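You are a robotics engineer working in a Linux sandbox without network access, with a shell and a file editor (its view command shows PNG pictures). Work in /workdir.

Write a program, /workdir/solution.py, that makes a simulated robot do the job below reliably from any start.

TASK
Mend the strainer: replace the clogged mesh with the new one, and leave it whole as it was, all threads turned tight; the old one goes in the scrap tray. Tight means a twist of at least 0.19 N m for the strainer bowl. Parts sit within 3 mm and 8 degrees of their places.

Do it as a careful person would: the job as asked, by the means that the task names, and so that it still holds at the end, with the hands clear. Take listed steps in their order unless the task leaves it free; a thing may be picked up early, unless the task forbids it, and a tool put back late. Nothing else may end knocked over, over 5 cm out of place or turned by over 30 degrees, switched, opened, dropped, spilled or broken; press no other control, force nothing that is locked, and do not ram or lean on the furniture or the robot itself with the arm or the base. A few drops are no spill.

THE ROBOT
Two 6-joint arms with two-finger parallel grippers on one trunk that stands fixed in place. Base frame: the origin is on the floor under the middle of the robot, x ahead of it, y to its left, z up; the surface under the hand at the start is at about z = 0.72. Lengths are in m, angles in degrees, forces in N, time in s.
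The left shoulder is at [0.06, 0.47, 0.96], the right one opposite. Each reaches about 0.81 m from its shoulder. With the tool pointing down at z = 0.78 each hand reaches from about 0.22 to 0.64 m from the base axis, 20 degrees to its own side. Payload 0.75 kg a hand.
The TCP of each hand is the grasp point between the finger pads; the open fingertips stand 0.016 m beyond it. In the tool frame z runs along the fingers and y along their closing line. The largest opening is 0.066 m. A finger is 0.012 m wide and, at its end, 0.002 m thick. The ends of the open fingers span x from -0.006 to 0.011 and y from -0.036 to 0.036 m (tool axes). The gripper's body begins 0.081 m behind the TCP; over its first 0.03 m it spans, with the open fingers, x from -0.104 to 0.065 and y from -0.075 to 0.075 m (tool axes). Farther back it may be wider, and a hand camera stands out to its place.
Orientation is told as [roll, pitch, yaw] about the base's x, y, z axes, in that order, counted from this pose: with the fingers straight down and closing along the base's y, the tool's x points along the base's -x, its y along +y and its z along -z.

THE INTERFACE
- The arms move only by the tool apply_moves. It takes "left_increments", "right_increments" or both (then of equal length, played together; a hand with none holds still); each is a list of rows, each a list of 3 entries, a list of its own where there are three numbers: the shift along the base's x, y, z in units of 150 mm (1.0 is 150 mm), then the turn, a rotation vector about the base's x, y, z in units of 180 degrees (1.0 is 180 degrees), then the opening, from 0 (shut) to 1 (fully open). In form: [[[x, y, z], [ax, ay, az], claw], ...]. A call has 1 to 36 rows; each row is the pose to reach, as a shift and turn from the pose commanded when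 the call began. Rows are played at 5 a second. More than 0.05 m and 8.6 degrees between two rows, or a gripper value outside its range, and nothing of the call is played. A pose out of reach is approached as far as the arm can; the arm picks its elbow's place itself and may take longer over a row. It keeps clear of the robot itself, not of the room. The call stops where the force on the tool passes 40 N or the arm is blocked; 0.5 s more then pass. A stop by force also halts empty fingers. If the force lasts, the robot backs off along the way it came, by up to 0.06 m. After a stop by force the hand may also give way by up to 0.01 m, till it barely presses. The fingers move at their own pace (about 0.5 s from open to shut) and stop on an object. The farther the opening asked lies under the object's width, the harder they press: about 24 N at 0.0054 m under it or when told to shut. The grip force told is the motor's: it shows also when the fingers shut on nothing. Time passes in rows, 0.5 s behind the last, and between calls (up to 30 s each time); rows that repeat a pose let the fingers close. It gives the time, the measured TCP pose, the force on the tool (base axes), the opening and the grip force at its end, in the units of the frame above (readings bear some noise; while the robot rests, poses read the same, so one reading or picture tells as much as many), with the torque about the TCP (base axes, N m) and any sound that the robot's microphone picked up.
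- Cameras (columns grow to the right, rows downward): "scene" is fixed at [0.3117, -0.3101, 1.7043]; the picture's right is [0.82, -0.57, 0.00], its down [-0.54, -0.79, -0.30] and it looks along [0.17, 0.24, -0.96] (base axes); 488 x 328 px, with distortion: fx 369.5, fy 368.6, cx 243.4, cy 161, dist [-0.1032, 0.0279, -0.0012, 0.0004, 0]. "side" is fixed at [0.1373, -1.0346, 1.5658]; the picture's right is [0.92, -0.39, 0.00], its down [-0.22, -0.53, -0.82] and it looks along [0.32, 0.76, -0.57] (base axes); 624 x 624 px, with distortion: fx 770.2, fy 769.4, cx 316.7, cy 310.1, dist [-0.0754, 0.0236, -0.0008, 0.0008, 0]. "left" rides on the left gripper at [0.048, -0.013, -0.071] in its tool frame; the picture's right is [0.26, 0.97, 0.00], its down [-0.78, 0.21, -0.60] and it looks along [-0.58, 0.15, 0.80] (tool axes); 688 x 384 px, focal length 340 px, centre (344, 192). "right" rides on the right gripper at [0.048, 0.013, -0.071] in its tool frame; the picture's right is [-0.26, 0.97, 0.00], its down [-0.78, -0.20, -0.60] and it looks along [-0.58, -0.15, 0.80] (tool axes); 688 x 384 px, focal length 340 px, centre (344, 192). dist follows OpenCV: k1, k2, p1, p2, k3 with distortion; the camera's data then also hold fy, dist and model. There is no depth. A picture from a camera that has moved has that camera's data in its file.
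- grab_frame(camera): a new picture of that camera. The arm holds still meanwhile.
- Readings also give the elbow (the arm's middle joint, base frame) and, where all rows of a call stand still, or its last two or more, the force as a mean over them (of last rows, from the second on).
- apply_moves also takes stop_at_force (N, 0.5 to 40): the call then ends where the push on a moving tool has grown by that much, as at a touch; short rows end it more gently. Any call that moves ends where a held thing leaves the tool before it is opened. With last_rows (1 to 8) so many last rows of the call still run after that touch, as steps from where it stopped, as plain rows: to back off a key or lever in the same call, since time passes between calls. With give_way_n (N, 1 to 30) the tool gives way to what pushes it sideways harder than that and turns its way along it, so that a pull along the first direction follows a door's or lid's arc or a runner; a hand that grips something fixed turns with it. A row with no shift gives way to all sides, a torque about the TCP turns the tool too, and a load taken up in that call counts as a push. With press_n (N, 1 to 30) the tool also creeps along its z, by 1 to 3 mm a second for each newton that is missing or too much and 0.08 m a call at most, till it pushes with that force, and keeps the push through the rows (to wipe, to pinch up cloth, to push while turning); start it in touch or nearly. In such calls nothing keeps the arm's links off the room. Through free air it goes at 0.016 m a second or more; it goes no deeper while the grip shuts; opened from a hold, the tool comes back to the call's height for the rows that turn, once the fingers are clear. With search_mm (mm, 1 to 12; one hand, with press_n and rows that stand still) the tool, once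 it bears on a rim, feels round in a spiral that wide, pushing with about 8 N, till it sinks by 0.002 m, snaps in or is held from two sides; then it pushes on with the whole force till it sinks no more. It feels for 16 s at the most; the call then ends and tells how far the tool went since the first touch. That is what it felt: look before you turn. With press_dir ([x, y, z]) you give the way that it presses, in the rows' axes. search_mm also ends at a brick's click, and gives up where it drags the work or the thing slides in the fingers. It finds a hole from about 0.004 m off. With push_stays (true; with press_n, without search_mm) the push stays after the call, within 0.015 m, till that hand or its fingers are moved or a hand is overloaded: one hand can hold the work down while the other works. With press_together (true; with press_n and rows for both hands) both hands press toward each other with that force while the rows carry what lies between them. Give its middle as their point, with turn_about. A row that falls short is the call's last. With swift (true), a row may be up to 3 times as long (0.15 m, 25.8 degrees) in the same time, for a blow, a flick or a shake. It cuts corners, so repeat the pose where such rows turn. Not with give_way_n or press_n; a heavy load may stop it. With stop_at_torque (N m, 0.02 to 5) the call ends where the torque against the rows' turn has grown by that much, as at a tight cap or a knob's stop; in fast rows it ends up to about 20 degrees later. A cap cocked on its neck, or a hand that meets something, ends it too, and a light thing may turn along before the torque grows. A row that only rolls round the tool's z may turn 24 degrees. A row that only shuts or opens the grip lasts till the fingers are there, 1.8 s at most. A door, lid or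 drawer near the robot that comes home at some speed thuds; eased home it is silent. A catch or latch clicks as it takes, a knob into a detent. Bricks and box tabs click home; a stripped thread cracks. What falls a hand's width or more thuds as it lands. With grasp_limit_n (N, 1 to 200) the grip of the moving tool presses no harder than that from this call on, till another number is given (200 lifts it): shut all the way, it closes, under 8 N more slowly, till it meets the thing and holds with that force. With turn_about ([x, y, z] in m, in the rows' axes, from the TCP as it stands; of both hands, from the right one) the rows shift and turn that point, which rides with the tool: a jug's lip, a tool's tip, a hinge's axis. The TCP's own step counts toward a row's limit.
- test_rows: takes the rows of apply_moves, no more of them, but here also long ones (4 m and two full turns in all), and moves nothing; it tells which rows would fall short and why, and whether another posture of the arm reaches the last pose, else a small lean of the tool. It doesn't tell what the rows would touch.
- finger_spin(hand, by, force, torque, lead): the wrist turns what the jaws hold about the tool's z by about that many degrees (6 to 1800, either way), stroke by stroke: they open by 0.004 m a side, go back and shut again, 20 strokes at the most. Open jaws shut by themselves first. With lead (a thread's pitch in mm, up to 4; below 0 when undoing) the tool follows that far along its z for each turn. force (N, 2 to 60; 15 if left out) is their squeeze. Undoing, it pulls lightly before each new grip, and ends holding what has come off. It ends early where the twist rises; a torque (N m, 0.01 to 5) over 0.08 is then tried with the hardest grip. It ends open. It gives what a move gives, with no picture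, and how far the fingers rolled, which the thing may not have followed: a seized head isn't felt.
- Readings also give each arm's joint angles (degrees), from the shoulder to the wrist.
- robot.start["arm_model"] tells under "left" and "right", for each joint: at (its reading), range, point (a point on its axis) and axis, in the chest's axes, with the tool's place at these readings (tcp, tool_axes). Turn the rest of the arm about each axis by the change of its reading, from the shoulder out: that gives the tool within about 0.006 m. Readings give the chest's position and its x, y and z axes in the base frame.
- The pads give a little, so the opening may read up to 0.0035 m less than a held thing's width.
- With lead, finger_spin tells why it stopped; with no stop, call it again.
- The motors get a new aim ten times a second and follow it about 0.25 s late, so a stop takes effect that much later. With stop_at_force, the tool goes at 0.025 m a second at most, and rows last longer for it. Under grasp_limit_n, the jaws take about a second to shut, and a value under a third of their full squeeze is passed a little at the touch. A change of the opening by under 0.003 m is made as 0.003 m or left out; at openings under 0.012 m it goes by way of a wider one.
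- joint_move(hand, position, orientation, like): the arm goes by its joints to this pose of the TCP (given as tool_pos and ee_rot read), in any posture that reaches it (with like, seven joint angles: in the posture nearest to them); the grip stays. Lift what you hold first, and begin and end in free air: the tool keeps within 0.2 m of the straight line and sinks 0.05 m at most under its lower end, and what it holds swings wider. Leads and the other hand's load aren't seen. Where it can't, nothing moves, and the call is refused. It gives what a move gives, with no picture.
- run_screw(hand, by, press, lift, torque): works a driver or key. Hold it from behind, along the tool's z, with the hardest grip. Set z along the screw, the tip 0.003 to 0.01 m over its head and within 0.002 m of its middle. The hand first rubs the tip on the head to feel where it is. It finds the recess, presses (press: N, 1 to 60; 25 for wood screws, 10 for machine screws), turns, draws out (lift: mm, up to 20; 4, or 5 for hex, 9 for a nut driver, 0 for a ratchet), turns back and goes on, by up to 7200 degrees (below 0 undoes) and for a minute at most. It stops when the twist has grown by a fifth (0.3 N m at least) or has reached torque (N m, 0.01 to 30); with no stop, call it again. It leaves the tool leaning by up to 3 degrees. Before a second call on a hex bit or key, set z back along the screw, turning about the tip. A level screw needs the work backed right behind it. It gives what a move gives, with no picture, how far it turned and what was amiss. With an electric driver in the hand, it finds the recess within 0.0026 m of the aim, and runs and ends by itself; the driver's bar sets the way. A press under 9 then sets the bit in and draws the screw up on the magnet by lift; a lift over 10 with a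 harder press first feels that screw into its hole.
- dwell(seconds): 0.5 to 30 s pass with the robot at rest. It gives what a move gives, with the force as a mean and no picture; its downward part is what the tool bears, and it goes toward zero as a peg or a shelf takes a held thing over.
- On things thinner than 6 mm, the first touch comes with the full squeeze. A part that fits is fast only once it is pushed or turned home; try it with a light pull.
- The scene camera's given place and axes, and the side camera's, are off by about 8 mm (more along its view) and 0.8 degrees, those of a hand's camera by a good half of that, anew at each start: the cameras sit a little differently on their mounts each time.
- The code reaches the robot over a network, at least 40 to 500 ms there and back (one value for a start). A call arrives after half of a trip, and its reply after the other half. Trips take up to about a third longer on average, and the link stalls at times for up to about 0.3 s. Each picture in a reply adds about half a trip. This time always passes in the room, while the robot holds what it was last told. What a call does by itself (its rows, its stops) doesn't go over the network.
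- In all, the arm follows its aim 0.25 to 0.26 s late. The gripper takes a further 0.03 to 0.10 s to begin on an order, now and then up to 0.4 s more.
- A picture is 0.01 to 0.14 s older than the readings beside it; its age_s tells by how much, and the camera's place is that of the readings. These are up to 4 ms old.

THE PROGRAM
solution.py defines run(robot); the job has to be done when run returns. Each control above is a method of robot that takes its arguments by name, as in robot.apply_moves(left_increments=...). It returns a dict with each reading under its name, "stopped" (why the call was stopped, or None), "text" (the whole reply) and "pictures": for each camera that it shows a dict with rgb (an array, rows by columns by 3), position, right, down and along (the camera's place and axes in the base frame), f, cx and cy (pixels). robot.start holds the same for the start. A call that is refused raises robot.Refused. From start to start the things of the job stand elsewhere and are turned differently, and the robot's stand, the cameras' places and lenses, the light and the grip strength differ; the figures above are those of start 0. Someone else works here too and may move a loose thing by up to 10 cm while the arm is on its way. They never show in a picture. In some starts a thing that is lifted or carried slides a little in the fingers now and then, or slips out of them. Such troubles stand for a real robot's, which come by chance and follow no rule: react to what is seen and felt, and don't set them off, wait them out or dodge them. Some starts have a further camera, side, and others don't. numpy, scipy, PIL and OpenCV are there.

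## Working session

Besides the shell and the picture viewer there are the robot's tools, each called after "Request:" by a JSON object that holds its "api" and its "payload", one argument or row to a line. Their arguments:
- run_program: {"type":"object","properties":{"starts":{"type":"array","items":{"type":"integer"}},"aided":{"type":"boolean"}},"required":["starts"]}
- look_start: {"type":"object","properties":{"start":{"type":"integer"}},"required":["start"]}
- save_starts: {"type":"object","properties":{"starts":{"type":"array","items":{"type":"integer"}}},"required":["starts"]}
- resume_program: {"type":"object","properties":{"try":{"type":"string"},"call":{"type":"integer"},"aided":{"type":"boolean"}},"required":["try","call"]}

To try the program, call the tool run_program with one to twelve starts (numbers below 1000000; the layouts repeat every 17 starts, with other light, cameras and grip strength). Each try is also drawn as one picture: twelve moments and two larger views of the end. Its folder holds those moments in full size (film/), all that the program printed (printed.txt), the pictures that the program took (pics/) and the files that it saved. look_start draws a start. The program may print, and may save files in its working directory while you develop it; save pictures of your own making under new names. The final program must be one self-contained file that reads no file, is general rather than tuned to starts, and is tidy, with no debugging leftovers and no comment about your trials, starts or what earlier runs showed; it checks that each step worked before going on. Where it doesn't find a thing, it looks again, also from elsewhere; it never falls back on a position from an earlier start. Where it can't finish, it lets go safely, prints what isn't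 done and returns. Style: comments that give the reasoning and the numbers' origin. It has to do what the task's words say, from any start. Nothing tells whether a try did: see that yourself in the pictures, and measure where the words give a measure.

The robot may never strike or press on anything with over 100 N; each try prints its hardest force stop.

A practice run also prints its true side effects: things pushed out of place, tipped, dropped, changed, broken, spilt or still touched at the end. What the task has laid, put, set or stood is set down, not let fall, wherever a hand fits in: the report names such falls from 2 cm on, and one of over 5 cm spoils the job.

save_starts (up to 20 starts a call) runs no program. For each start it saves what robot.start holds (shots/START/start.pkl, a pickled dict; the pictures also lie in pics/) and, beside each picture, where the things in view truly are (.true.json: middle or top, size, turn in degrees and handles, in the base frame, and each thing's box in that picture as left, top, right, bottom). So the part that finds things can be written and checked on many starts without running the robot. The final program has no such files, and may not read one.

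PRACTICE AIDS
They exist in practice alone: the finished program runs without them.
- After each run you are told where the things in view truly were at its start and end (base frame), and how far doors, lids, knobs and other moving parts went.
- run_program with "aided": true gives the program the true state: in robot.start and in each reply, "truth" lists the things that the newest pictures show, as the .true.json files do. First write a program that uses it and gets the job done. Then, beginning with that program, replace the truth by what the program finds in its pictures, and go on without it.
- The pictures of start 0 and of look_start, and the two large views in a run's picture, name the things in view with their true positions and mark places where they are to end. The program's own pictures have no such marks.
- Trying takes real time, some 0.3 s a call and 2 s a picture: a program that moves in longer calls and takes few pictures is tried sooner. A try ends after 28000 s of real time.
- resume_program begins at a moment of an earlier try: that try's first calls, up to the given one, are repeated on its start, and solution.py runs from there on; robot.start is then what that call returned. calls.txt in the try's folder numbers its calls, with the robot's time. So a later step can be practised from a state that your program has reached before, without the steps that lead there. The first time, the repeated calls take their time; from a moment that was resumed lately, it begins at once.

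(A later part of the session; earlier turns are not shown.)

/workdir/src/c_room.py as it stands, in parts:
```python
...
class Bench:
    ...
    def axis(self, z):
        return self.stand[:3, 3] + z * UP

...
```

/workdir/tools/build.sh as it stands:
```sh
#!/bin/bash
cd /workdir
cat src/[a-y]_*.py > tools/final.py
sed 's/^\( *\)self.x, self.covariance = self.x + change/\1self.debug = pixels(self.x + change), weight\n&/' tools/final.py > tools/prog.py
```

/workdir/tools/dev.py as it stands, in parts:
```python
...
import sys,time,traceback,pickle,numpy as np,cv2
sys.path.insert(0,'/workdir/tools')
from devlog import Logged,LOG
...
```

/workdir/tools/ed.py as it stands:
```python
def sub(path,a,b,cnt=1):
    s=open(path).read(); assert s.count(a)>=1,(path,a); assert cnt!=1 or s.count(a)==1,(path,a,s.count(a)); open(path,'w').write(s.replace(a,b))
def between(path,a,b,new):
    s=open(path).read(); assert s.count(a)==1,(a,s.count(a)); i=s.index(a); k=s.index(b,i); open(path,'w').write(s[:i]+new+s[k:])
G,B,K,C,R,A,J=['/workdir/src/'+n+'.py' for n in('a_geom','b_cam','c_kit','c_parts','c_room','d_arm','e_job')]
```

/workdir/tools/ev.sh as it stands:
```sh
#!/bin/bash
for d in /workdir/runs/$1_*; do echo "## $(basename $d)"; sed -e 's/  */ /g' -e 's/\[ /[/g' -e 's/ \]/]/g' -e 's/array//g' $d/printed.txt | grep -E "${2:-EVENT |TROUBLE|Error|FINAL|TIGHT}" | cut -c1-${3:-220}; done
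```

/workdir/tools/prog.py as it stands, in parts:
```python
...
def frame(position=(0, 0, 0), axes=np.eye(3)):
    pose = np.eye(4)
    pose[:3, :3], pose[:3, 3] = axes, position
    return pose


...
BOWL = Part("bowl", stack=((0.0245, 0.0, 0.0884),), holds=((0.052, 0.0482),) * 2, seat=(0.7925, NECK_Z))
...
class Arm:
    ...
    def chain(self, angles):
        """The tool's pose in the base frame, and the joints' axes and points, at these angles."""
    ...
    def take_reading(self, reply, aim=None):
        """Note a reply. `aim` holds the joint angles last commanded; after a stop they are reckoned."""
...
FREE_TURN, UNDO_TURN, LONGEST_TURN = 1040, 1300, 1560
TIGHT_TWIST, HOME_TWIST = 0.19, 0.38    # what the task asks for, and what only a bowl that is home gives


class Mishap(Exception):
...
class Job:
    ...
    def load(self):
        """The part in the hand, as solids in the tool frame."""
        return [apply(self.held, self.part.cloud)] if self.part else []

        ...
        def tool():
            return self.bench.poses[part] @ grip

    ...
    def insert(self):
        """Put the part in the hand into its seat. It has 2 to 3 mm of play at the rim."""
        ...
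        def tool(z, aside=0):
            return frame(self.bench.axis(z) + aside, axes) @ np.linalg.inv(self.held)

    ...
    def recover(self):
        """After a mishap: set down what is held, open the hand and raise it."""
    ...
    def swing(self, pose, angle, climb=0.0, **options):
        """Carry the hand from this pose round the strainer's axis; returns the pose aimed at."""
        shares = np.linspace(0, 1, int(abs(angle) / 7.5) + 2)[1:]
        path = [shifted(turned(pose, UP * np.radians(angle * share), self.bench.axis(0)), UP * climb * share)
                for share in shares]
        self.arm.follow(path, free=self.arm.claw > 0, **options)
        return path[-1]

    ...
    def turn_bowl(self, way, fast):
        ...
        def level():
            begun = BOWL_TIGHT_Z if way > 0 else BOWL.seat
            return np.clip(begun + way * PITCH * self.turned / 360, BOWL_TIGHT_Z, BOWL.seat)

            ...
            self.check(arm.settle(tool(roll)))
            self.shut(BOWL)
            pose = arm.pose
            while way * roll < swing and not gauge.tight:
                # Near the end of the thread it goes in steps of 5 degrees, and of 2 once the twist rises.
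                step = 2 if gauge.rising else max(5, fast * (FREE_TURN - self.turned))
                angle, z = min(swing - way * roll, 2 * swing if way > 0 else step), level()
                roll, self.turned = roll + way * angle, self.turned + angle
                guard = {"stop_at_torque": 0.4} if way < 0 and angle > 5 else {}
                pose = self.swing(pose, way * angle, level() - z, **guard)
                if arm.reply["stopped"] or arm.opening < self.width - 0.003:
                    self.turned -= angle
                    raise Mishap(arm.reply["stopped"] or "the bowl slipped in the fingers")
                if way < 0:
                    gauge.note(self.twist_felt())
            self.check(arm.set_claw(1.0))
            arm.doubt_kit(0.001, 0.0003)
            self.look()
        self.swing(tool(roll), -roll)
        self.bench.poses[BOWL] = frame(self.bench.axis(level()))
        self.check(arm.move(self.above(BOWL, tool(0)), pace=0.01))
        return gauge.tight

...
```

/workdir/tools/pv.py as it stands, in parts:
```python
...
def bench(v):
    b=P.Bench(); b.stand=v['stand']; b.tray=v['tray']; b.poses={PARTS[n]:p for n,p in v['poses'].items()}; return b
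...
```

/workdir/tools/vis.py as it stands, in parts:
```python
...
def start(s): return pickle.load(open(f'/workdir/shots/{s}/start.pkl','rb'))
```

View /workdir/view/m.png

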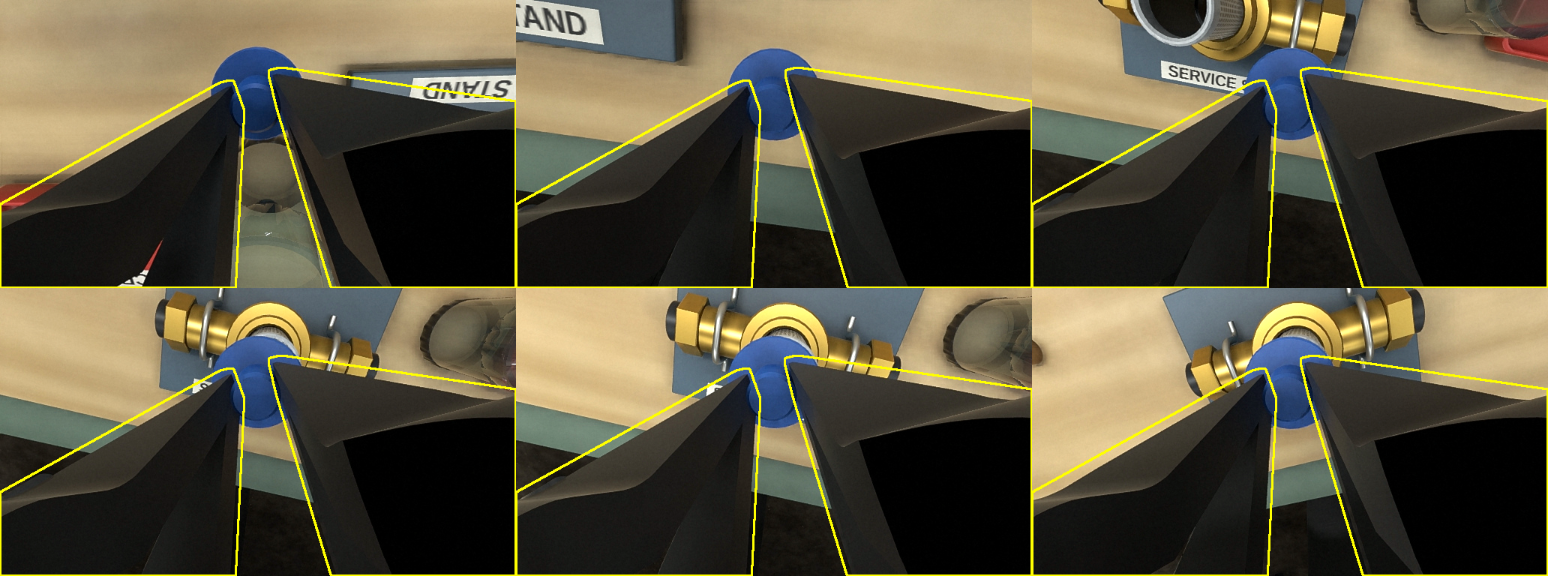

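```bash
cd /workdir; cat solution.py; cat tools/devlog.py; cat tools/x_twist.py; sed -n 110,125p runs/046_start335/calls.txt | cut -c1-260; ls runs/046_start335 runs/050*; cat runs/046_start335/printed.txt
```

```text
import numpy as np
def run(robot):
    def show(tag,r):
        g=robot.grab_frame(camera='right'); T={t['name']:t for t in g['truth']}
        print(tag,r['right_tool_pos'],r['right_contact_force'],r['right_moment'],r['right_gripper_width'],r['stopped'],[(T[n]['centre'],T[n]['yaw'],T[n]['tilt']) for n in('strainer bowl','strainer stand') if n in T])
    show('0',robot.start)
    for i in range(4): show('turn',robot.apply_moves(right_increments=[[[0,0,0],[0,0,3/180],0]]*3))
    for i in range(3): show('lift',robot.apply_moves(right_increments=[[[0,0,.006/.15],[0,0,0],0]]*3))
import pickle, numpy as np, time
np.set_printoptions(precision=2,suppress=True,linewidth=200)
LOG=[]
class Logged:
    def __init__(s,robot): s.r=robot; s.start=robot.start; s.Refused=robot.Refused; s.n=0; s.truth={}; s.note(robot.start)
    def note(s,r):
        for t in r.get('truth',[]) or []:
            if 'centre' in t: s.truth[t['name']]=t
    def __getattr__(s,k):
        f=getattr(s.r,k)
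        def g(**kw):
            r=f(**kw); s.n+=1; s.note(r); LOG.append((k,kw,{a:b for a,b in r.items() if a!='pictures'})); return r
        return g
    def tr(s,*names):
        return {n:(s.truth[n]['centre'],s.truth[n]['yaw'],s.truth[n]['tilt']) for n in names}
# development only: the bowl's true angle against the twist that is read
import sys,numpy as np, dev, prog as P
def main(rb):
    j=P.Job(rb); j.find_kit(); felt=P.Job.twist_felt
    def yaw():
        rb.grab_frame(camera=j.arm.name); return rb.truth['strainer bowl']['yaw'],rb.truth['strainer stand']['yaw']
    def F(s):
        r=felt(s)
        if s.turned>1050 and S['log']: print('PROFILE %.0f %.2f'%(s.turned,r),yaw())
        return r
    P.Job.twist_felt=F; S={'log':True}
    for k in range(5):
        P.UNDO_TURN=10; j.turned=0
        strokes=j.strokes; j.strokes=lambda: strokes()[:2]+(50,)
        j.turn_bowl(1,True); j.strokes=strokes; print('UNDONE',j.turned,yaw())
        j.turned=1080-j.turned; j.turn_bowl(-1,True); print('CLOSED',j.turned,yaw())
def run(robot): dev.run(robot,main)
110 287.2 s grab_frame
111 293.4 s apply_moves
112 293.5 s grab_frame
113 295.7 s apply_moves
114 297.9 s apply_moves
115 299.6 s apply_moves
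116 301.8 s apply_moves
117 303.2 s apply_moves
118 309.4 s apply_moves
119 310.7 s apply_moves
120 313.9 s apply_moves
121 317.1 s apply_moves
122 324.9 s apply_moves
123 332.7 s apply_moves
124 333.6 s apply_moves
125 333.7 s grab_frame
runs/046_start335:
calls.txt
film
film.png
pics
printed.txt
solution.py

runs/050_start335:
calls.txt
film
film.png
pics
printed.txt
solution.py
Trying again: the bowl slipped in the fingers.
The strainer is mended.
```

```bash
cd /workdir; cat > /tmp/e2.py <<'E'
import sys; sys.path.insert(0,'/workdir/tools')
from ed import *
sub(J,'''                guard = {"stop_at_torque": 0.4} if way < 0 and angle > 5 else {}
                pose = self.swing(pose, way * angle, level() - z, **guard)
                if arm.reply["stopped"] or arm.opening < self.width - 0.003:
''','''                guard = {"stop_at_torque": JAM_TWIST} if way > 0 or angle > 5 else {}
                pose = self.swing(pose, way * angle, level() - z, **guard)
                self.bench.poses[BOWL] = frame(self.bench.axis(level()))
                if way > 0 and arm.reply["stopped"]:
                    # At the end of its thread the bowl can jam against turning, and yet be lifted off.
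                    self.recover()
                    return False
                if arm.reply["stopped"] or arm.opening < self.width - 0.003:
''')
sub(J,'''        self.swing(tool(roll), -roll)
        self.bench.poses[BOWL] = frame(self.bench.axis(level()))
''','''        self.swing(tool(roll), -roll)
''')
sub(J,'''what only a bowl that is home gives
''','''what only a bowl that is home gives
JAM_TWIST = 0.4                         # ends a stroke well before the stand turns along, at 0.9 N m
''')
E
python3 /tmp/e2.py; tools/build.sh; ls shots | head -50; grep -n "BOWL = " -A8 src/*.py; grep -n "def on_strainer" -A10 src/*.py;  grep -n "def note(" -A16 src/c_room.py
```

```text
0
1
10
11
12
13
14
15
16
17
18
19
2
20
21
22
23
24
25
26
27
28
29
3
30
31
32
33
34
35
36
37
38
39
4
40
41
42
43
44
45
46
47
48
49
5
50
51
52
53
src/c_parts.py:216:BOWL = Part("bowl", stack=((0.0245, 0.0, 0.0884),), holds=((0.052, 0.0482),) * 2, seat=(0.7925, NECK_Z))
src/c_parts.py-217-PITCH, BOWL_TIGHT_Z = 0.002, 0.7865
src/c_parts.py-218-
src/c_parts.py-219-
src/c_room.py:77:    def on_strainer(self, part):
src/c_room.py-78-        pose = self.poses.get(part)
src/c_room.py-79-        return pose is not None and self.off_axis(pose) < 0.015 and pose[2, 2] > 0.9
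src/c_room.py-80-
src/c_room.py-81-    def move_stand(self, stand):
src/c_room.py-82-        for part in filter(self.on_strainer, list(self.poses)):
src/c_room.py-83-            self.poses[part] = shifted(self.poses[part], (stand - self.stand)[:3, 3])
src/c_room.py-84-        self.stand = stand
src/c_room.py-85-
src/c_room.py-86-    def ground(self, points):
src/c_room.py-87-        """The height of what lies under the points."""
92:    def note(self, part, pose, view):
93-        """Note where a part is seen. How far off a lying part is, the ground tells better than one picture."""
94-        if pose[2, 2] < 0.9:
95-            cloud, sight = apply(pose, part.cloud), view.pose[:3, 3] - part.middle(pose)
96-            pose = shifted(pose, sight / sight[2] * max(0, self.ground(cloud).min() - cloud[:, 2].min()))
97-        self.poses[part] = pose
98-
99-    def solids(self, without=None):
100-        return ([apply(self.stand, solid) for solid in body_solids()]
101-                + [apply(pose, part.cloud) for part, pose in self.poses.items() if part is not without])
102-
103-    def decoys(self, eye):
104-        """What would pass for the sides of a lying part: the edges of board and stand, the tray's walls and label."""
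105-        strokes = list(np.vstack([board_edges(eye)[0], apply(self.stand, stand_edges(eye)[0])])[:, None])
106-        if self.tray is not None:
107-            for x, y in rectangle(TRAY, UP, (24, 30))[0]:
108-                strokes.append(apply(self.tray, [[0.5 * x, 0.85 * y, TRAY_Z], [x, y, TRAY_RIM_Z]]))
```

Request:
{"api": "save_starts", "payload": {
  "starts": [335]
}}

```text
shots/335: start.pkl, pics/000_scene.true.json, pics/000_right.true.json, pics/000_left.true.json, pics/000_side.true.json
```

```bash
cd /workdir; cat > tools/x_jam.py <<'E'
# development only: the whole program from a moment at which the bowl is jammed
import pickle,numpy as np, dev, prog as P
def main(rb):
    old=pickle.load(open('/workdir/shots/335/start.pkl','rb'))
    rb.apply_moves(right_increments=[[[0,0,0],[0,0,0],1]]*4)
    rb.apply_moves(right_increments=[[[0,0,k*.01/.15],[0,0,0],1] for k in range(1,13)])
    r=rb.dwell(seconds=1); st=dict(old); st.update({k:v for k,v in r.items() if k!='pictures'}); st['pictures']={}
    for c in old['pictures']: st['pictures'][c]=rb.grab_frame(camera=c)['pictures'][c]
    rb.start=st; print('JAMSTART',rb.tr('strainer bowl','strainer stand'))
    wt=P.Job.work_thread
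    def w(j,way):
        r=wt(j,way); print('JAMAFTER',way,r,rb.tr('strainer bowl','strainer stand')); return r
    P.Job.work_thread=w
    P.run(rb)
def run(robot): dev.run(robot,main)
E
printf "import sys; sys.path.insert(0,'/workdir/tools')\nfrom x_jam import run\n" > solution.py
```

```text
(no output)
```

Request:
{"api": "resume_program", "payload": {
  "try": "046_start335",
  "call": 117,
  "aided": true
}}

```text
start 335: the program ran to its end; ended at 1283 s after 398 calls; force stops 0; side effects: none; picture: runs/052_start335/film.png
truly, at the start (base frame, m): new mesh middle [0.516, 0.119, 0.765], turned -72.0 degrees; mesh plug middle [0.463, -0.03, 0.852], turned -90.0 degrees; strainer bowl middle [0.463, -0.03, 0.831], turned -90.0 degrees; clogged mesh middle [0.463, -0.03, 0.815], turned -90.0 degrees; scrap tray top [0.533, -0.28, 0.736], turned -90.0 degrees; strainer stand middle [0.463, -0.03, 0.765], turned -90.0 degrees; strainer kit board middle [0.503, -0.03, 0.732], turned -90.0 degrees; scrap tray middle [0.533, -0.28, 0.744], turned -90.0 degrees
truly, at the end (base frame, m): new mesh middle [0.465, -0.029, 0.815], turned -86.0 degrees; mesh plug middle [0.466, -0.029, 0.852], turned 171.0 degrees; strainer bowl middle [0.464, -0.029, 0.831], turned 17.0 degrees; clogged mesh middle [0.534, -0.277, 0.769], turned -116.0 degrees; scrap tray top [0.533, -0.279, 0.736], turned -90.0 degrees; blue thermometer middle [0.598, 0.474, 0.743], turned -90.0 degrees; red thermometer middle [0.598, 0.546, 0.743], turned -90.0 degrees; blue valve cap middle [0.583, 0.615, 0.735], turned -90.0 degrees; square parts block middle [0.629, 0.51, 0.733], turned -90.0 degrees; scrap tray middle [0.533, -0.279, 0.744], turned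 -90.0 degrees; blue valve cap middle [0.583, 0.68, 0.735], turned -90.0 degrees; air vent middle [0.66, 0.474, 0.762], turned -90.0 degrees; air vent middle [0.66, 0.546, 0.762], turned -90.0 degrees; blue valve cap middle [0.648, 0.615, 0.735], turned -90.0 degrees
```

```bash
cd /workdir; tools/ev.sh 052 'JAM|THREAD|STROKES|STOP|Trying|UNSOUND|PLAN|mended|Giving|CRASH' 260; grep -n -A22 "STROKES" runs/052_start335/printed.txt | head -50 | cut -c1-200
```

```text
## 052_start335
JAMSTART {'strainer bowl': ([0.464, -0.029, 0.837], -89.0, 0), 'strainer stand': ([0.464, -0.029, 0.765], -90.0, 0)}
STROKES right lean 20 swing 60
 go c68 t473 turn_bowl [-1.4 1.3 851.0] miss [0.4 1.3 -2.0] F [7.5 7.1 6.5] w 0.048 st 0.581 lag [0.0 0.6 1.2] STOP stopped in row 19 (right hand): the torque grew by the amount asked; the commanded pose is now the measured one
 go c72 t481 travel [8.7 7.7 932.1] miss [10.2 6.1 28.4] F [9.4 8.5 1.8] w 0.066 st 0.587 lag [-0.0 -2.3 5.0] STOP the hand has met something
Trying again: the hand has met something.
STROKES right lean 20 swing 60
 go c90 t533 turn_bowl [0.8 -0.6 850.2] miss [-0.4 -0.0 -0.7] F [-9.2 -14.4 0.8] w 0.0492 st 0.580 lag [0.3 -0.0 -0.5] STOP stopped in row 3 (right hand): the torque grew by the amount asked; the commanded pose is now the measured one
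THREAD 1 (False, np.False_) turned 600
JAMAFTER 1 (False, np.False_) {'strainer bowl': ([0.464, -0.03, 0.837], 16.0, 0), 'strainer stand': ([0.464, -0.03, 0.765], -89.0, 0)}
PLAN bowl right lean 18 roll -158 open 66 tilt 0 spot [2.0 -130.0 732.0]
PLAN plug right lean 18 roll -158 open 66 tilt 0 spot [-62.0 -130.0 732.0]
look#28 c136 let_go right 39/48 UNSOUND chg [0.0 0.0 0.0] stand [0.2 -0.4] true [1.0 0.0] -89.0
PLAN clogged mesh right lean 18 roll -158 open 66 tilt 0 spot [68.0 -248.0 736.0]
look#32 c153 bring right 0/7 UNSOUND chg [0.0 0.0 0.0] stand [0.3 1.6] true [1.0 0.0] -89.0
PLAN new mesh left lean 30 roll 156 open 66 tilt 0 spot [0.3 -1.4 782.0]
PLAN plug right lean 18 roll 156 open 66 tilt 0 spot [0.6 -0.2 840.0]
PLAN bowl right lean 18 roll -157 open 66 tilt 0 spot [0.2 0.6 792.5]
STROKES right lean 20 swing 60
THREAD -1 (np.True_, np.True_) turned 1069
JAMAFTER -1 (np.True_, np.True_) {'strainer bowl': ([0.464, -0.029, 0.831], 17.0, 0), 'strainer stand': ([0.464, -0.029, 0.765], -89.0, 0)}
The strainer is mended.
24:STROKES right lean 20 swing 60
25-    go c33 t389 travel [0.0 2.0 905.0] miss [-0.6 -1.0 -3.2] F [-4.9 -6.4 -2.3] w 0.0656 st 0.554 lag [0.0 -1.5 -0.8] 
26-look#7 c34 look_at_strainer right 77/77 ok chg [-1.2 0.6 -0.3] stand [-0.1 2.0] true [1.0 1.0] -90.0
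27-    go c35 t393 turn_bowl [0.0 2.0 847.0] miss [-0.3 -0.7 -1.8] F [1.6 2.5 -1.2] w 0.0656 st 0.543 lag [-0.1 -1.6 -0.6] 
28-    go c36 t397 turn_bowl [0.0 2.0 847.0] miss [0.3 0.6 -1.2] F [2.1 2.9 -0.5] w 0.0656 st 0.579 lag [0.0 -1.8 -0.3] 
29-look#8 c37 turn_bowl right 30/32 ok chg [-0.3 0.0 -0.4] stand [-0.0 2.0] true [1.0 1.0] -90.0
30-    go c38 t400 settle [0.1 2.0 847.0] miss [0.2 0.4 -1.1] F [6.2 8.1 -0.6] w 0.0656 st 0.579 lag [0.1 -1.9 -0.2] 
31-    go c39 t402 settle [0.1 2.0 847.0] miss [-0.2 0.1 -0.8] F [-3.7 -4.9 -1.7] w 0.0656 st 0.579 lag [-0.0 -2.0 -0.1] 
32-  shut 0.048
33-    go c41 t409 turn_bowl [0.1 1.9 847.1] miss [-0.8 -0.6 -0.8] F [5.8 5.5 -0.8] w 0.048 st 0.580 lag [-0.1 -1.7 -0.6] 
34-look#9 c43 turn_bowl right 80/83 ok chg [-0.8 1.1 0.2] stand [-0.7 1.5] true [1.0 1.0] -90.0
35-    go c44 t417 turn_bowl [-0.6 1.5 847.7] miss [0.4 -0.7 1.0] F [-4.3 -5.5 -1.2] w 0.066 st 0.578 lag [0.1 -1.8 -0.3] 
36-look#10 c45 turn_bowl right 29/31 ok chg [-0.8 -0.5 -0.3] stand [-0.5 1.5] true [1.0 1.0] -90.0
37-    go c46 t419 settle [-0.5 1.5 847.7] miss [-0.6 0.2 0.0] F [-4.2 -5.8 -2.1] w 0.066 st 0.579 lag [0.1 -1.9 -0.1] 
38-  shut 0.048
39-    go c48 t427 turn_bowl [-0.6 0.7 848.3] miss [-0.4 -0.5 -0.4] F [-2.9 -2.9 -1.8] w 0.048 st 0.581 lag [0.1 -1.8 -0.3] 
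40-look#11 c50 turn_bowl right 80/82 ok chg [-0.8 -0.0 0.0] stand [-0.7 1.5] true [1.0 1.0] -90.0
41-    go c51 t435 turn_bowl [-0.6 1.5 848.4] miss [-2.1 -0.5 -0.4] F [2.3 3.4 -0.5] w 0.066 st 0.579 lag [-0.1 -1.8 -0.3] 
42-look#12 c52 turn_bowl right 31/34 ok chg [0.0 -0.2 -0.1] stand [-0.7 1.6] true [1.0 1.0] -90.0
43-    go c53 t437 settle [-0.6 1.6 848.4] miss [-0.3 0.7 0.7] F [2.6 4.2 -0.7] w 0.066 st 0.579 lag [-0.1 -1.7 -0.3] 
44-    go c54 t440 settle [-0.6 1.6 848.4] miss [-0.4 1.1 -1.0] F [-0.5 -0.2 -1.4] w 0.066 st 0.579 lag [-0.0 -1.9 -0.2] 
45-    go c55 t442 settle [-0.6 1.6 848.4] miss [-0.7 -0.9 -3.3] F [-5.4 -6.6 -2.8] w 0.066 st 0.579 lag [0.0 -1.9 -0.6] 
46-    go c56 t444 settle [-0.6 1.6 848.4] miss [0.1 0.6 1.3] F [-0.6 -0.2 -0.7] w 0.066 st 0.579 lag [0.0 -1.8 0.1] 
--
67:STROKES right lean 20 swing 60
68-    go c80 t514 travel [0.5 -0.9 912.4] miss [0.9 0.5 2.5] F [-1.0 1.0 -1.1] w 0.066 st 0.554 lag [0.0 -1.8 -0.2] 
69-look#17 c81 look_at_strainer right 76/76 ok chg [-0.6 -0.3 -0.1] stand [0.5 -0.9] true [1.0 0.0] -89.0
70-    go c82 t518 turn_bowl [0.6 -0.8 849.7] miss [-0.8 -0.9 -0.2] F [-3.1 -3.3 -2.5] w 0.066 st 0.543 lag [0.0 -1.6 -0.8] 
71-    go c83 t522 turn_bowl [0.6 -0.9 849.7] miss [-1.1 0.2 -2.4] F [0.4 0.1 -1.1] w 0.066 st 0.579 lag [-0.0 -2.1 0.1] 
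72-look#18 c84 turn_bowl right 30/33 ok chg [0.3 -0.7 0.1] stand [0.5 -0.1] true [1.0 0.0] -89.0
73-    go c85 t525 settle [0.6 -0.1 849.7] miss [0.6 0.6 0.2] F [6.0 8.2 0.4] w 0.066 st 0.580 lag [0.0 -1.8 -0.1] 
74-    go c86 t526 settle [0.6 -0.1 849.7] miss [-0.6 -0.1 -1.0] F [-5.5 -7.4 -2.9] w 0.066 st 0.580 lag [-0.0 -1.9 -0.3] 
75-    go c87 t528 settle [0.6 -0.1 849.7] miss [-0.4 -0.8 -2.2] F [6.9 10.8 -0.3] w 0.066 st 0.580 lag [0.0 -1.7 -0.7] 
76-    go c88 t530 settle [0.6 -0.1 849.7] miss [-0.6 0.2 -0.2] F [-3.4 -5.6 -2.4] w 0.066 st 0.580 lag [0.0 -1.7 -0.3] 
77-  shut 0.0492
78-    go c90 t533 turn_bowl [0.8 -0.6 850.2] miss [-0.4 -0.0 -0.7] F [-9.2 -14.4 0.8] w 0.0492 st 0.580 lag [0.3 -0.0 -0.5] STOP stopped in row 3 (right hand): the torque grew by the amount asked; th
79-    go c92 t538 recover [-0.0 -1.0 890.5] miss [1.5 0.3 8.8] F [-3.9 -4.7 -3.1] w 0.066 st 0.581 lag [0.1 -1.5 1.3] 
80-look#19 c93 work_thread right 52/53 ok chg [-0.3 -0.2 0.0] stand [0.5 -0.2] true [1.0 0.0] -89.0
81-  track bowl True 0.6 at [-2.3 0.0 835.4] tilt 0 err [-3.3 0.0 -1.6] truetilt 0
82-THREAD 1 (False, np.False_) turned 600
83-JAMAFTER 1 (False, np.False_) {'strainer bowl': ([0.464, -0.03, 0.837], 16.0, 0), 'strainer stand': ([0.464, -0.03, 0.765], -89.0, 0)}
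84-PLAN bowl right lean 18 roll -158 open 66 tilt 0 spot [2.0 -130.0 732.0]
85-    go c94 t541 travel [1.2 -0.9 929.6] miss [1.0 -0.3 2.1] F [-4.1 -5.4 -4.5] w 0.066 st 0.591 lag [0.1 -2.5 1.9] 
86-    go c96 t550 travel [-4.3 -4.9 907.5] miss [-1.0 -1.2 -0.9] F [0.2 0.0 -0.4] w 0.066 st 0.559 lag [-0.0 -1.5 -0.5] 
87-look#20 c97 approach right 126/126 ok chg [0.5 -0.1 0.0] stand [0.3 -0.4] true [1.0 0.0] -89.0
88-  track bowl True 0.72 at [-0.3 -0.0 837.0] tilt 0 err [-1.3 -0.0 -0.0] truetilt 0
89-    go c98 t554 approach [-2.3 -5.0 851.5] miss [0.7 -0.6 0.9] F [0.5 2.1 -0.6] w 0.066 st 0.549 lag [0.1 -1.6 -0.2] 
--
290:STROKES right lean 20 swing 60
291-    go c270 t987 travel [-2.1 -2.4 933.1] miss [0.5 0.4 3.7] F [2.5 3.0 0.4] w 0.066 st 0.563 lag [0.0 -1.5 -0.4] 
```

```bash
cd /workdir; sed -n 46,67p runs/052_start335/printed.txt | cut -c1-250; cat > /tmp/l1.py <<'E'
import pickle,numpy as np
L=pickle.load(open('/workdir/runs/052_start335/log.pkl','rb'))
for i in list(range(66,73))+list(range(88,92)):
    k,kw,r=L[i]; T={t['name']:t for t in r.get('truth',[]) or []}
    print(i+1,k,len(kw.get('right_increments',[])),r.get('right_tool_pos'),r.get('right_ee_rot'),r.get('right_moment'),r.get('right_gripper_width'),r.get('right_joint angles'),r.get('stopped'),[(T[n]['centre'],T[n]['yaw'],T[n]['tilt']) for n in('strainer bowl','strainer stand') if n in T])
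    if k=='joint_move': print(kw); print(r['text'][:600])
E
python3 /tmp/l1.py
```

```text
    go c56 t444 settle [-0.6 1.6 848.4] miss [0.1 0.6 1.3] F [-0.6 -0.2 -0.7] w 0.066 st 0.579 lag [0.0 -1.8 0.1] 
  shut 0.0476
    go c58 t451 turn_bowl [-1.0 1.6 850.6] miss [-1.1 -0.2 -0.9] F [-5.2 -4.5 -2.6] w 0.0476 st 0.581 lag [-0.0 -1.9 -0.2] 
look#13 c60 turn_bowl right 80/82 ok chg [-0.2 0.1 0.2] stand [-0.8 1.4] true [1.0 1.0] -90.0
    go c61 t459 turn_bowl [-0.7 1.4 849.0] miss [-1.0 -0.6 -4.6] F [8.5 11.6 -0.6] w 0.0656 st 0.579 lag [0.0 -2.1 -0.5] 
look#14 c62 turn_bowl right 31/33 ok chg [-0.2 -0.3 -0.0] stand [-0.8 1.5] true [1.0 1.0] -90.0
    go c63 t461 settle [-0.7 1.5 849.0] miss [-0.6 0.1 -0.7] F [4.2 6.6 -0.1] w 0.0656 st 0.579 lag [-0.0 -1.9 -0.4] 
    go c64 t463 settle [-0.7 1.5 849.0] miss [0.7 -0.0 0.7] F [4.7 6.0 -0.1] w 0.0656 st 0.579 lag [0.0 -1.9 -0.4] 
    go c65 t465 settle [-0.7 1.5 849.0] miss [-1.0 0.1 -0.7] F [2.5 3.3 -0.4] w 0.0656 st 0.579 lag [-0.0 -1.9 -0.8] 
    go c66 t468 settle [-0.7 1.5 849.0] miss [-0.3 0.8 0.8] F [0.8 2.0 -1.6] w 0.0656 st 0.579 lag [-0.1 -2.1 -0.3] 
  shut 0.0476
    go c68 t473 turn_bowl [-1.4 1.3 851.0] miss [0.4 1.3 -2.0] F [7.5 7.1 6.5] w 0.048 st 0.581 lag [0.0 0.6 1.2] STOP stopped in row 19 (right hand): the torque grew by the amount asked; the commanded pose is now the measured one
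    go c70 t478 recover [-0.6 1.6 886.2] miss [8.5 7.5 31.1] F [-4.9 -4.0 -2.7] w 0.066 st 0.579 lag [-0.2 -0.6 2.4] 
look#15 c71 work_thread right 97/98 ok chg [0.8 -1.3 0.6] stand [1.0 1.3] true [1.0 0.0] -89.0
  track bowl False 0.31 at [1.0 1.3 833.4] tilt 0 err [-0.0 1.3 -3.6] truetilt 0
    go c72 t481 travel [8.7 7.7 932.1] miss [10.2 6.1 28.4] F [9.4 8.5 1.8] w 0.066 st 0.587 lag [-0.0 -2.3 5.0] STOP the hand has met something
Trying again: the hand has met something.
    go c74 t485 recover [1.2 -2.4 1000.5] miss [9.4 7.0 31.4] F [5.5 4.9 1.5] w 0.066 st 0.584 lag [-0.1 -3.3 7.2] 
    go c77 t502 travel [-25.6 -22.7 938.1] miss [1.4 -0.6 6.8] F [-0.1 -0.7 0.1] w 0.066 st 0.502 lag [0.1 -1.2 -0.4] 
look#16 c78 survey right 218/218 ok chg [0.4 -0.1 -1.0] stand [0.4 -1.0] true [1.0 0.0] -89.0
  track bowl True 0.7 at [-0.6 -1.4 838.1] tilt 0 err [-1.6 -1.4 1.1] truetilt 0
STROKES right lean 20 swing 60
67 apply_moves 3 [0.4678, -0.0239, 0.8532] [-3.7, -24.1, -9.0] [0.12, -0.04, 0.07] 0.0476 [55.0, 54.7, 0.0, 44.8, -24.1, 74.4, 70.1] None [([0.464, -0.029, 0.837], -88.0, 0), ([0.464, -0.029, 0.765], -90.0, 0)]
68 apply_moves 28 [0.4631, -0.0267, 0.8406] [-0.4, -14.2, 100.2] [-0.05, 0.11, 0.1] 0.048 [43.9, 53.0, 0.0, 48.2, 12.2, 70.9, -59.6] stopped in row 19 (right hand): the torque grew by the amount asked; the commanded pose is now the measured one [([0.464, -0.03, 0.837], 18.0, 0), ([0.464, -0.03, 0.765], -89.0, 0)]
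69 apply_moves 3 [0.4635, -0.0277, 0.8379] [-0.7, -14.1, 99.9] [0.19, -0.07, -0.07] 0.066 [43.9, 52.8, 0.0, 49.3, 11.9, 69.8, -59.3] None [([0.464, -0.03, 0.837], 19.0, 0), ([0.464, -0.03, 0.765], -89.0, 0)]
70 apply_moves 14 [0.4731, -0.0199, 0.9087] [-4.6, -15.8, 100.0] [0.17, -0.1, 0.01] 0.066 [44.1, 49.4, 0.0, 42.4, 10.7, 75.6, -56.9] None [([0.464, -0.03, 0.837], 19.0, 0), ([0.464, -0.03, 0.765], -89.0, 0)]
71 grab_frame 0 None None None None None None [([0.464, -0.03, 0.837], 19.0, 0), ([0.464, -0.03, 0.765], -89.0, 0)]
72 apply_moves 11 [0.484, -0.0133, 0.9511] [-8.3, -17.4, 100.4] [-0.12, 0.11, 0.04] 0.066 [44.1, 49.7, 0.0, 34.4, 9.7, 79.4, -55.5] None [([0.464, -0.03, 0.837], 19.0, 0), ([0.464, -0.03, 0.765], -89.0, 0)]
73 apply_moves 3 [0.4839, -0.0133, 0.9511] [-8.3, -17.4, 100.4] [-0.09, 0.13, 0.03] 0.066 [44.1, 49.7, 0.0, 34.4, 9.7, 79.4, -55.5] None [([0.464, -0.03, 0.837], 19.0, 0), ([0.464, -0.03, 0.765], -89.0, 0)]
89 apply_moves 3 [0.4677, -0.0249, 0.8525] [-3.9, -24.0, -9.3] [-0.16, 0.31, -0.04] 0.0492 [55.0, 54.9, 0.0, 44.6, -24.2, 74.8, 70.3] None [([0.464, -0.03, 0.837], 19.0, 0), ([0.464, -0.03, 0.765], -89.0, 0)]
90 apply_moves 28 [0.468, -0.0252, 0.8521] [-3.5, -23.9, -5.7] [0.19, -0.07, 0.07] 0.0492 [54.7, 53.0, 0.0, 48.3, -23.8, 71.2, 67.4] stopped in row 3 (right hand): the torque grew by the amount asked; the commanded pose is now the measured one [([0.464, -0.03, 0.837], 17.0, 0), ([0.464, -0.03, 0.765], -89.0, 0)]
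91 apply_moves 3 [0.4676, -0.0257, 0.8531] [-3.4, -23.8, -6.5] [0.14, -0.16, 0.07] 0.066 [54.7, 53.0, 0.0, 48.1, -23.7, 71.7, 68.1] None [([0.464, -0.03, 0.837], 16.0, 0), ([0.464, -0.03, 0.765], -89.0, 0)]
92 apply_moves 13 [0.469, -0.0262, 0.9019] [-2.7, -24.0, -8.4] [0.19, -0.07, 0.07] 0.066 [54.6, 51.1, 0.0, 42.3, -23.0, 78.7, 66.5] None [([0.464, -0.03, 0.837], 16.0, 0), ([0.464, -0.03, 0.765], -89.0, 0)]
```

```bash
cd /workdir; cat > /tmp/l1.py <<'E'
import pickle,numpy as np
L=pickle.load(open('/workdir/runs/052_start335/log.pkl','rb'))
for i in list(range(38,75))+list(range(88,94)):
    k,kw,r=L[i]; T={t['name']:t for t in r.get('truth',[]) or []}
    if k=='apply_moves' and (kw['right_increments'][0][2]==0 or i>66 or len(kw['right_increments'])==3): print(i+1,len(kw.get('right_increments',[])),r.get('right_tool_pos'),r.get('right_ee_rot')[2],r.get('right_contact_force'),r.get('right_mean force'),r.get('right_moment'),r.get('right_gripper_width'),[(T[n]['centre'][2],T[n]['yaw'],T[n]['tilt']) for n in('strainer bowl','strainer stand') if n in T])
print(L[67][2]['text'])
E
python3 /tmp/l1.py
```

```text
40 3 [0.4678, -0.0245, 0.8491] -8.8 [-4.2, -6.0, 0.4] [-2.83, -4.74, -0.56] [0.13, -0.13, 0.08] 0.048 [(0.837, -89.0, 0), (0.765, -90.0, 0)]
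41 28 [0.4627, -0.0275, 0.8378] 111.1 [5.8, 5.5, -0.8] None [-0.18, 0.11, 0.04] 0.048 [(0.837, 31.0, 0), (0.765, -90.0, 0)]
42 3 [0.4629, -0.0273, 0.8379] 111.1 [5.2, 4.5, -0.8] [5.55, 5.08, -0.4] [-0.16, 0.11, 0.06] 0.066 [(0.837, 31.0, 0), (0.765, -90.0, 0)]
47 3 [0.467, -0.024, 0.8506] -8.6 [6.7, 11.9, 3.9] [2.35, 3.99, 2.1] [-0.23, 0.32, -0.16] 0.048 [(0.837, 31.0, 0), (0.765, -90.0, 0)]
48 28 [0.4628, -0.0295, 0.8394] 111.0 [-2.9, -2.9, -1.8] None [0.19, -0.16, -0.07] 0.048 [(0.837, 151.0, 1), (0.765, -90.0, 0)]
49 3 [0.4623, -0.0299, 0.8397] 111.0 [-4.7, -4.6, -1.1] [-5.1, -4.93, -1.81] [0.17, -0.09, -0.03] 0.066 [(0.837, 151.0, 0), (0.765, -90.0, 0)]
57 3 [0.4678, -0.0244, 0.853] -8.9 [-5.0, -8.1, 0.4] [-1.38, -2.5, 0.69] [0.13, -0.06, 0.09] 0.0476 [(0.837, 151.0, 0), (0.765, -90.0, 0)]
58 28 [0.4624, -0.0282, 0.8412] 110.9 [-5.2, -4.5, -2.6] None [0.22, -0.2, -0.08] 0.0476 [(0.837, -88.0, 1), (0.765, -90.0, 0)]
59 3 [0.4626, -0.0282, 0.8392] 111.1 [9.9, 8.7, 0.0] [6.24, 6.38, -0.39] [-0.18, 0.11, 0.02] 0.0656 [(0.837, -88.0, 0), (0.765, -90.0, 0)]
67 3 [0.4678, -0.0239, 0.8532] -9.0 [-4.1, -6.2, 1.0] [-2.2, -3.06, -0.27] [0.12, -0.04, 0.07] 0.0476 [(0.837, -88.0, 0), (0.765, -90.0, 0)]
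68 28 [0.4631, -0.0267, 0.8406] 100.2 [7.5, 7.1, 6.5] None [-0.05, 0.11, 0.1] 0.048 [(0.837, 18.0, 0), (0.765, -89.0, 0)]
69 3 [0.4635, -0.0277, 0.8379] 99.9 [-2.6, -1.9, -1.8] [2.84, 2.75, 0.43] [0.19, -0.07, -0.07] 0.066 [(0.837, 19.0, 0), (0.765, -89.0, 0)]
70 14 [0.4731, -0.0199, 0.9087] 100.0 [-4.9, -4.0, -2.7] None [0.17, -0.1, 0.01] 0.066 [(0.837, 19.0, 0), (0.765, -89.0, 0)]
72 11 [0.484, -0.0133, 0.9511] 100.4 [9.4, 8.5, 1.8] None [-0.12, 0.11, 0.04] 0.066 [(0.837, 19.0, 0), (0.765, -89.0, 0)]
73 3 [0.4839, -0.0133, 0.9511] 100.4 [8.8, 8.0, 1.7] [9.08, 7.84, 1.85] [-0.09, 0.13, 0.03] 0.066 [(0.837, 19.0, 0), (0.765, -89.0, 0)]
74 14 [0.4766, -0.0224, 1.0224] 101.2 [5.5, 4.9, 1.5] None [0.09, 0.01, -0.03] 0.066 [(0.837, 19.0, 0), (0.765, -89.0, 0)]
89 3 [0.4677, -0.0249, 0.8525] -9.3 [2.7, 7.3, 2.2] [-0.51, -0.25, 0.64] [-0.16, 0.31, -0.04] 0.0492 [(0.837, 19.0, 0), (0.765, -89.0, 0)]
90 28 [0.468, -0.0252, 0.8521] -5.7 [-9.2, -14.4, 0.8] None [0.19, -0.07, 0.07] 0.0492 [(0.837, 17.0, 0), (0.765, -89.0, 0)]
91 3 [0.4676, -0.0257, 0.8531] -6.5 [-6.1, -10.1, -1.3] [-6.44, -9.96, -1.45] [0.14, -0.16, 0.07] 0.066 [(0.837, 16.0, 0), (0.765, -89.0, 0)]
92 13 [0.469, -0.0262, 0.9019] -8.4 [-3.9, -4.7, -3.1] None [0.19, -0.07, 0.07] 0.066 [(0.837, 16.0, 0), (0.765, -89.0, 0)]
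94 12 [0.4697, -0.0271, 0.9343] -9.8 [-4.1, -5.4, -4.5] None [0.17, -0.07, 0.09] 0.066 [(0.837, 16.0, 0), (0.765, -89.0, 0)]
time_s: 473.2
left_tool_pos: [0.3142, 0.4958, 0.9925]
left_ee_rot: [-2.3, 1.0, 160.1]
left_contact_force: [-0.4, 0.2, 0.8]
left_moment: [-0.01, -0.03, -0.01]
left_gripper_width: 0.066
left_gripper_force: 0.0
left_joint angles: [-4.5, -19.2, 0.0, 122.9, -1.7, 74.4, 156.0]
left_elbow: [0.018, 0.4671, 1.263]
right_tool_pos: [0.4631, -0.0267, 0.8406]
right_ee_rot: [-0.4, -14.2, 100.2]
right_contact_force: [7.5, 7.1, 6.5]
right_moment: [-0.05, 0.11, 0.1]
right_gripper_width: 0.048
right_gripper_force: 27.1
right_joint angles: [43.9, 53.0, 0.0, 48.2, 12.2, 70.9, -59.6]
right_elbow: [0.2589, -0.279, 1.0929]
right joints allow a turn about the tool's z of: [230.0, -110.0]
chest position: [-0.0002, 0.0, 0.96]
chest axes: [[1.0, 0.0, 0.0002], [0.0, 1.0, 0.0001], [-0.0002, -0.0001, 1.0]]
stopped in row 19 (right hand): the torque grew by the amount asked; the commanded pose is now the measured one
```

```bash
cd /workdir; cat > /tmp/l2.py <<'E'
import sys,pickle,numpy as np
sys.path.insert(0,'/workdir/tools'); import prog as P
np.set_printoptions(precision=2,suppress=True,linewidth=200)
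L=pickle.load(open('/workdir/runs/052_start335/log.pkl','rb'))
class R: start=pickle.load(open('/workdir/shots/335/start.pkl','rb'))
a=P.Arm(R,'right')
for i in list(range(56,76))+list(range(86,96)):
    k,kw,r=L[i]
    if 'right_tool_pos' not in r or k=='grab_frame': continue
    a.take_reading(r)
    inc=np.array(kw['right_increments'][-1][0])*150 if k=='apply_moves' else 0
    print(i+1,k,'inc',inc,'meas',np.array(r['right_tool_pos'])*1e3,'reck',a.chain(a.aim)[0][:3,3]*1e3,'lag',np.degrees(a.aim-a.angles)[:3],a.force)
E
python3 /tmp/l2.py
```

```text
57 apply_moves inc [0. 0. 0.] meas [467.8 -24.4 853. ] reck [468.65 -21.59 864.06] lag [ 0.09 -0.91 -0.26] [-1.38 -2.5   0.69]
58 apply_moves inc [-3.72 -3.85 -9.65] meas [462.4 -28.2 841.2] reck [468.57 -23.62 867.35] lag [-0.09 -1.98 -0.96] [-5.2 -4.5 -2.6]
59 apply_moves inc [0. 0. 0.] meas [462.6 -28.2 839.2] reck [466.38 -26.1  859.7 ] lag [-0.1  -1.91 -0.1 ] [ 6.24  6.38 -0.39]
61 apply_moves inc [ 3.2   3.56 10.06] meas [466.6 -25.4 847.3] reck [467.96 -21.73 870.28] lag [ 0.09 -2.24  0.07] [ 8.5 11.6 -0.6]
63 apply_moves inc [1.   0.36 1.32] meas [467.1 -24.4 851.2] reck [469.77 -22.35 870.01] lag [-0.1  -1.76 -0.07] [ 4.2  6.6 -0.1]
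64 apply_moves inc [0.29 0.6  1.33] meas [468.4 -24.5 852.7] reck [469.37 -20.92 871.55] lag [ 0.12 -1.75 -0.08] [ 4.7  6.  -0.1]
65 apply_moves inc [0.56 0.11 0.96] meas [466.7 -24.4 851.2] reck [468.57 -20.88 870.27] lag [ 0.05 -1.69 -0.24] [ 2.5  3.3 -0.4]
66 apply_moves inc [0.7  0.07 1.05] meas [467.4 -23.8 852.7] reck [471.64 -20.33 877.31] lag [-0.14 -2.06 -0.52] [ 0.8  2.  -1.6]
67 apply_moves inc [0. 0. 0.] meas [467.8 -23.9 853.2] reck [470.19 -20.75 868.83] lag [-0.01 -1.24 -0.46] [-2.2  -3.06 -0.27]
68 apply_moves inc [ -3.95  -4.76 -11.17] meas [463.1 -26.7 840.6] reck [457.92 -31.35 826.84] lag [0.02 0.68 1.21] [7.5 7.1 6.5]
69 apply_moves inc [0. 0. 0.] meas [463.5 -27.7 837.9] reck [465.71 -25.63 852.37] lag [-0.   -1.34 -0.08] [2.84 2.75 0.43]
70 apply_moves inc [ 9.91  5.8  73.18] meas [473.1 -19.9 908.7] reck [477.17 -18.22 932.73] lag [-0.15 -1.78 -0.82] [-4.9 -4.  -2.7]
72 apply_moves inc [ 7.71  6.65 45.99] meas [484.  -13.3 951.1] reck [483.32 -12.12 976.62] lag [ 0.12 -2.23 -0.21] [9.4 8.5 1.8]
73 apply_moves inc [0. 0. 0.] meas [483.9 -13.3 951.1] reck [482.63 -11.61 975.35] lag [ 0.19 -2.12 -0.19] [9.08 7.84 1.85]
74 apply_moves inc [ -8.52 -11.78  67.56] meas [ 476.6  -22.4 1022.4] reck [ 474.52  -23.18 1046.13] lag [ 0.08 -2.03 -0.34] [5.5 4.9 1.5]
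75 joint_move inc 0 meas [ 464.8  -34.4 1012.6] reck [ 463.71  -37.63 1041.87] lag [-0.15 -2.79 -0.07] [12.8 13.2  4.2]
76 apply_moves inc [ -9.59  -0.53 -40.08] meas [454.6 -37.2 973.3] reck [452.14 -38.28 997.1 ] lag [ 0.09 -2.58  0.37] [11.  10.3  2. ]
87 apply_moves inc [-0.43 -0.37 -1.3 ] meas [468.  -25.6 850.6] reck [471.13 -23.93 872.03] lag [-0.15 -2.07  0.05] [ 6.9 10.8 -0.3]
88 apply_moves inc [ 0.06  0.82 -0.15] meas [467.7 -24.7 852.5] reck [470.64 -18.27 878.06] lag [ 0.12 -1.94 -0.92] [-3.4 -5.6 -2.4]
89 apply_moves inc [0. 0. 0.] meas [467.7 -24.9 852.5] reck [469.84 -23.28 864.64] lag [-0.08 -1.05 -0.2 ] [-0.51 -0.25  0.64]
90 apply_moves inc [ -3.34  -5.94 -12.66] meas [468.  -25.2 852.1] reck [468.2  -20.74 858.05] lag [ 0.23 -0.15 -0.76] [ -9.2 -14.4   0.8]
91 apply_moves inc [0. 0. 0.] meas [467.6 -25.7 853.1] reck [470.02 -19.69 872.04] lag [ 0.14 -1.28 -0.97] [-6.44 -9.96 -1.45]
92 apply_moves inc [ 1.91 -2.83 56.12] meas [469.  -26.2 901.9] reck [472.72 -23.33 928.4 ] lag [-0.13 -2.02 -0.92] [-3.9 -4.7 -3.1]
94 apply_moves inc [ 0.51 -1.38 39.06] meas [469.7 -27.1 934.3] reck [472.02 -24.89 964.93] lag [-0.06 -2.35 -1.04] [-4.1 -5.4 -4.5]
95 joint_move inc 0 meas [459.5 -40.9 924.1] reck [463.03 -42.27 954.9 ] lag [-0.36 -2.97 -0.11] [10.2 16.5  0.7]
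96 apply_moves inc [  2.75   9.48 -34.63] meas [460.6 -33.3 900.9] reck [462.21 -30.98 918.32] lag [ 0.04 -1.46 -0.37] [ 0.2  0.  -0.4]
```

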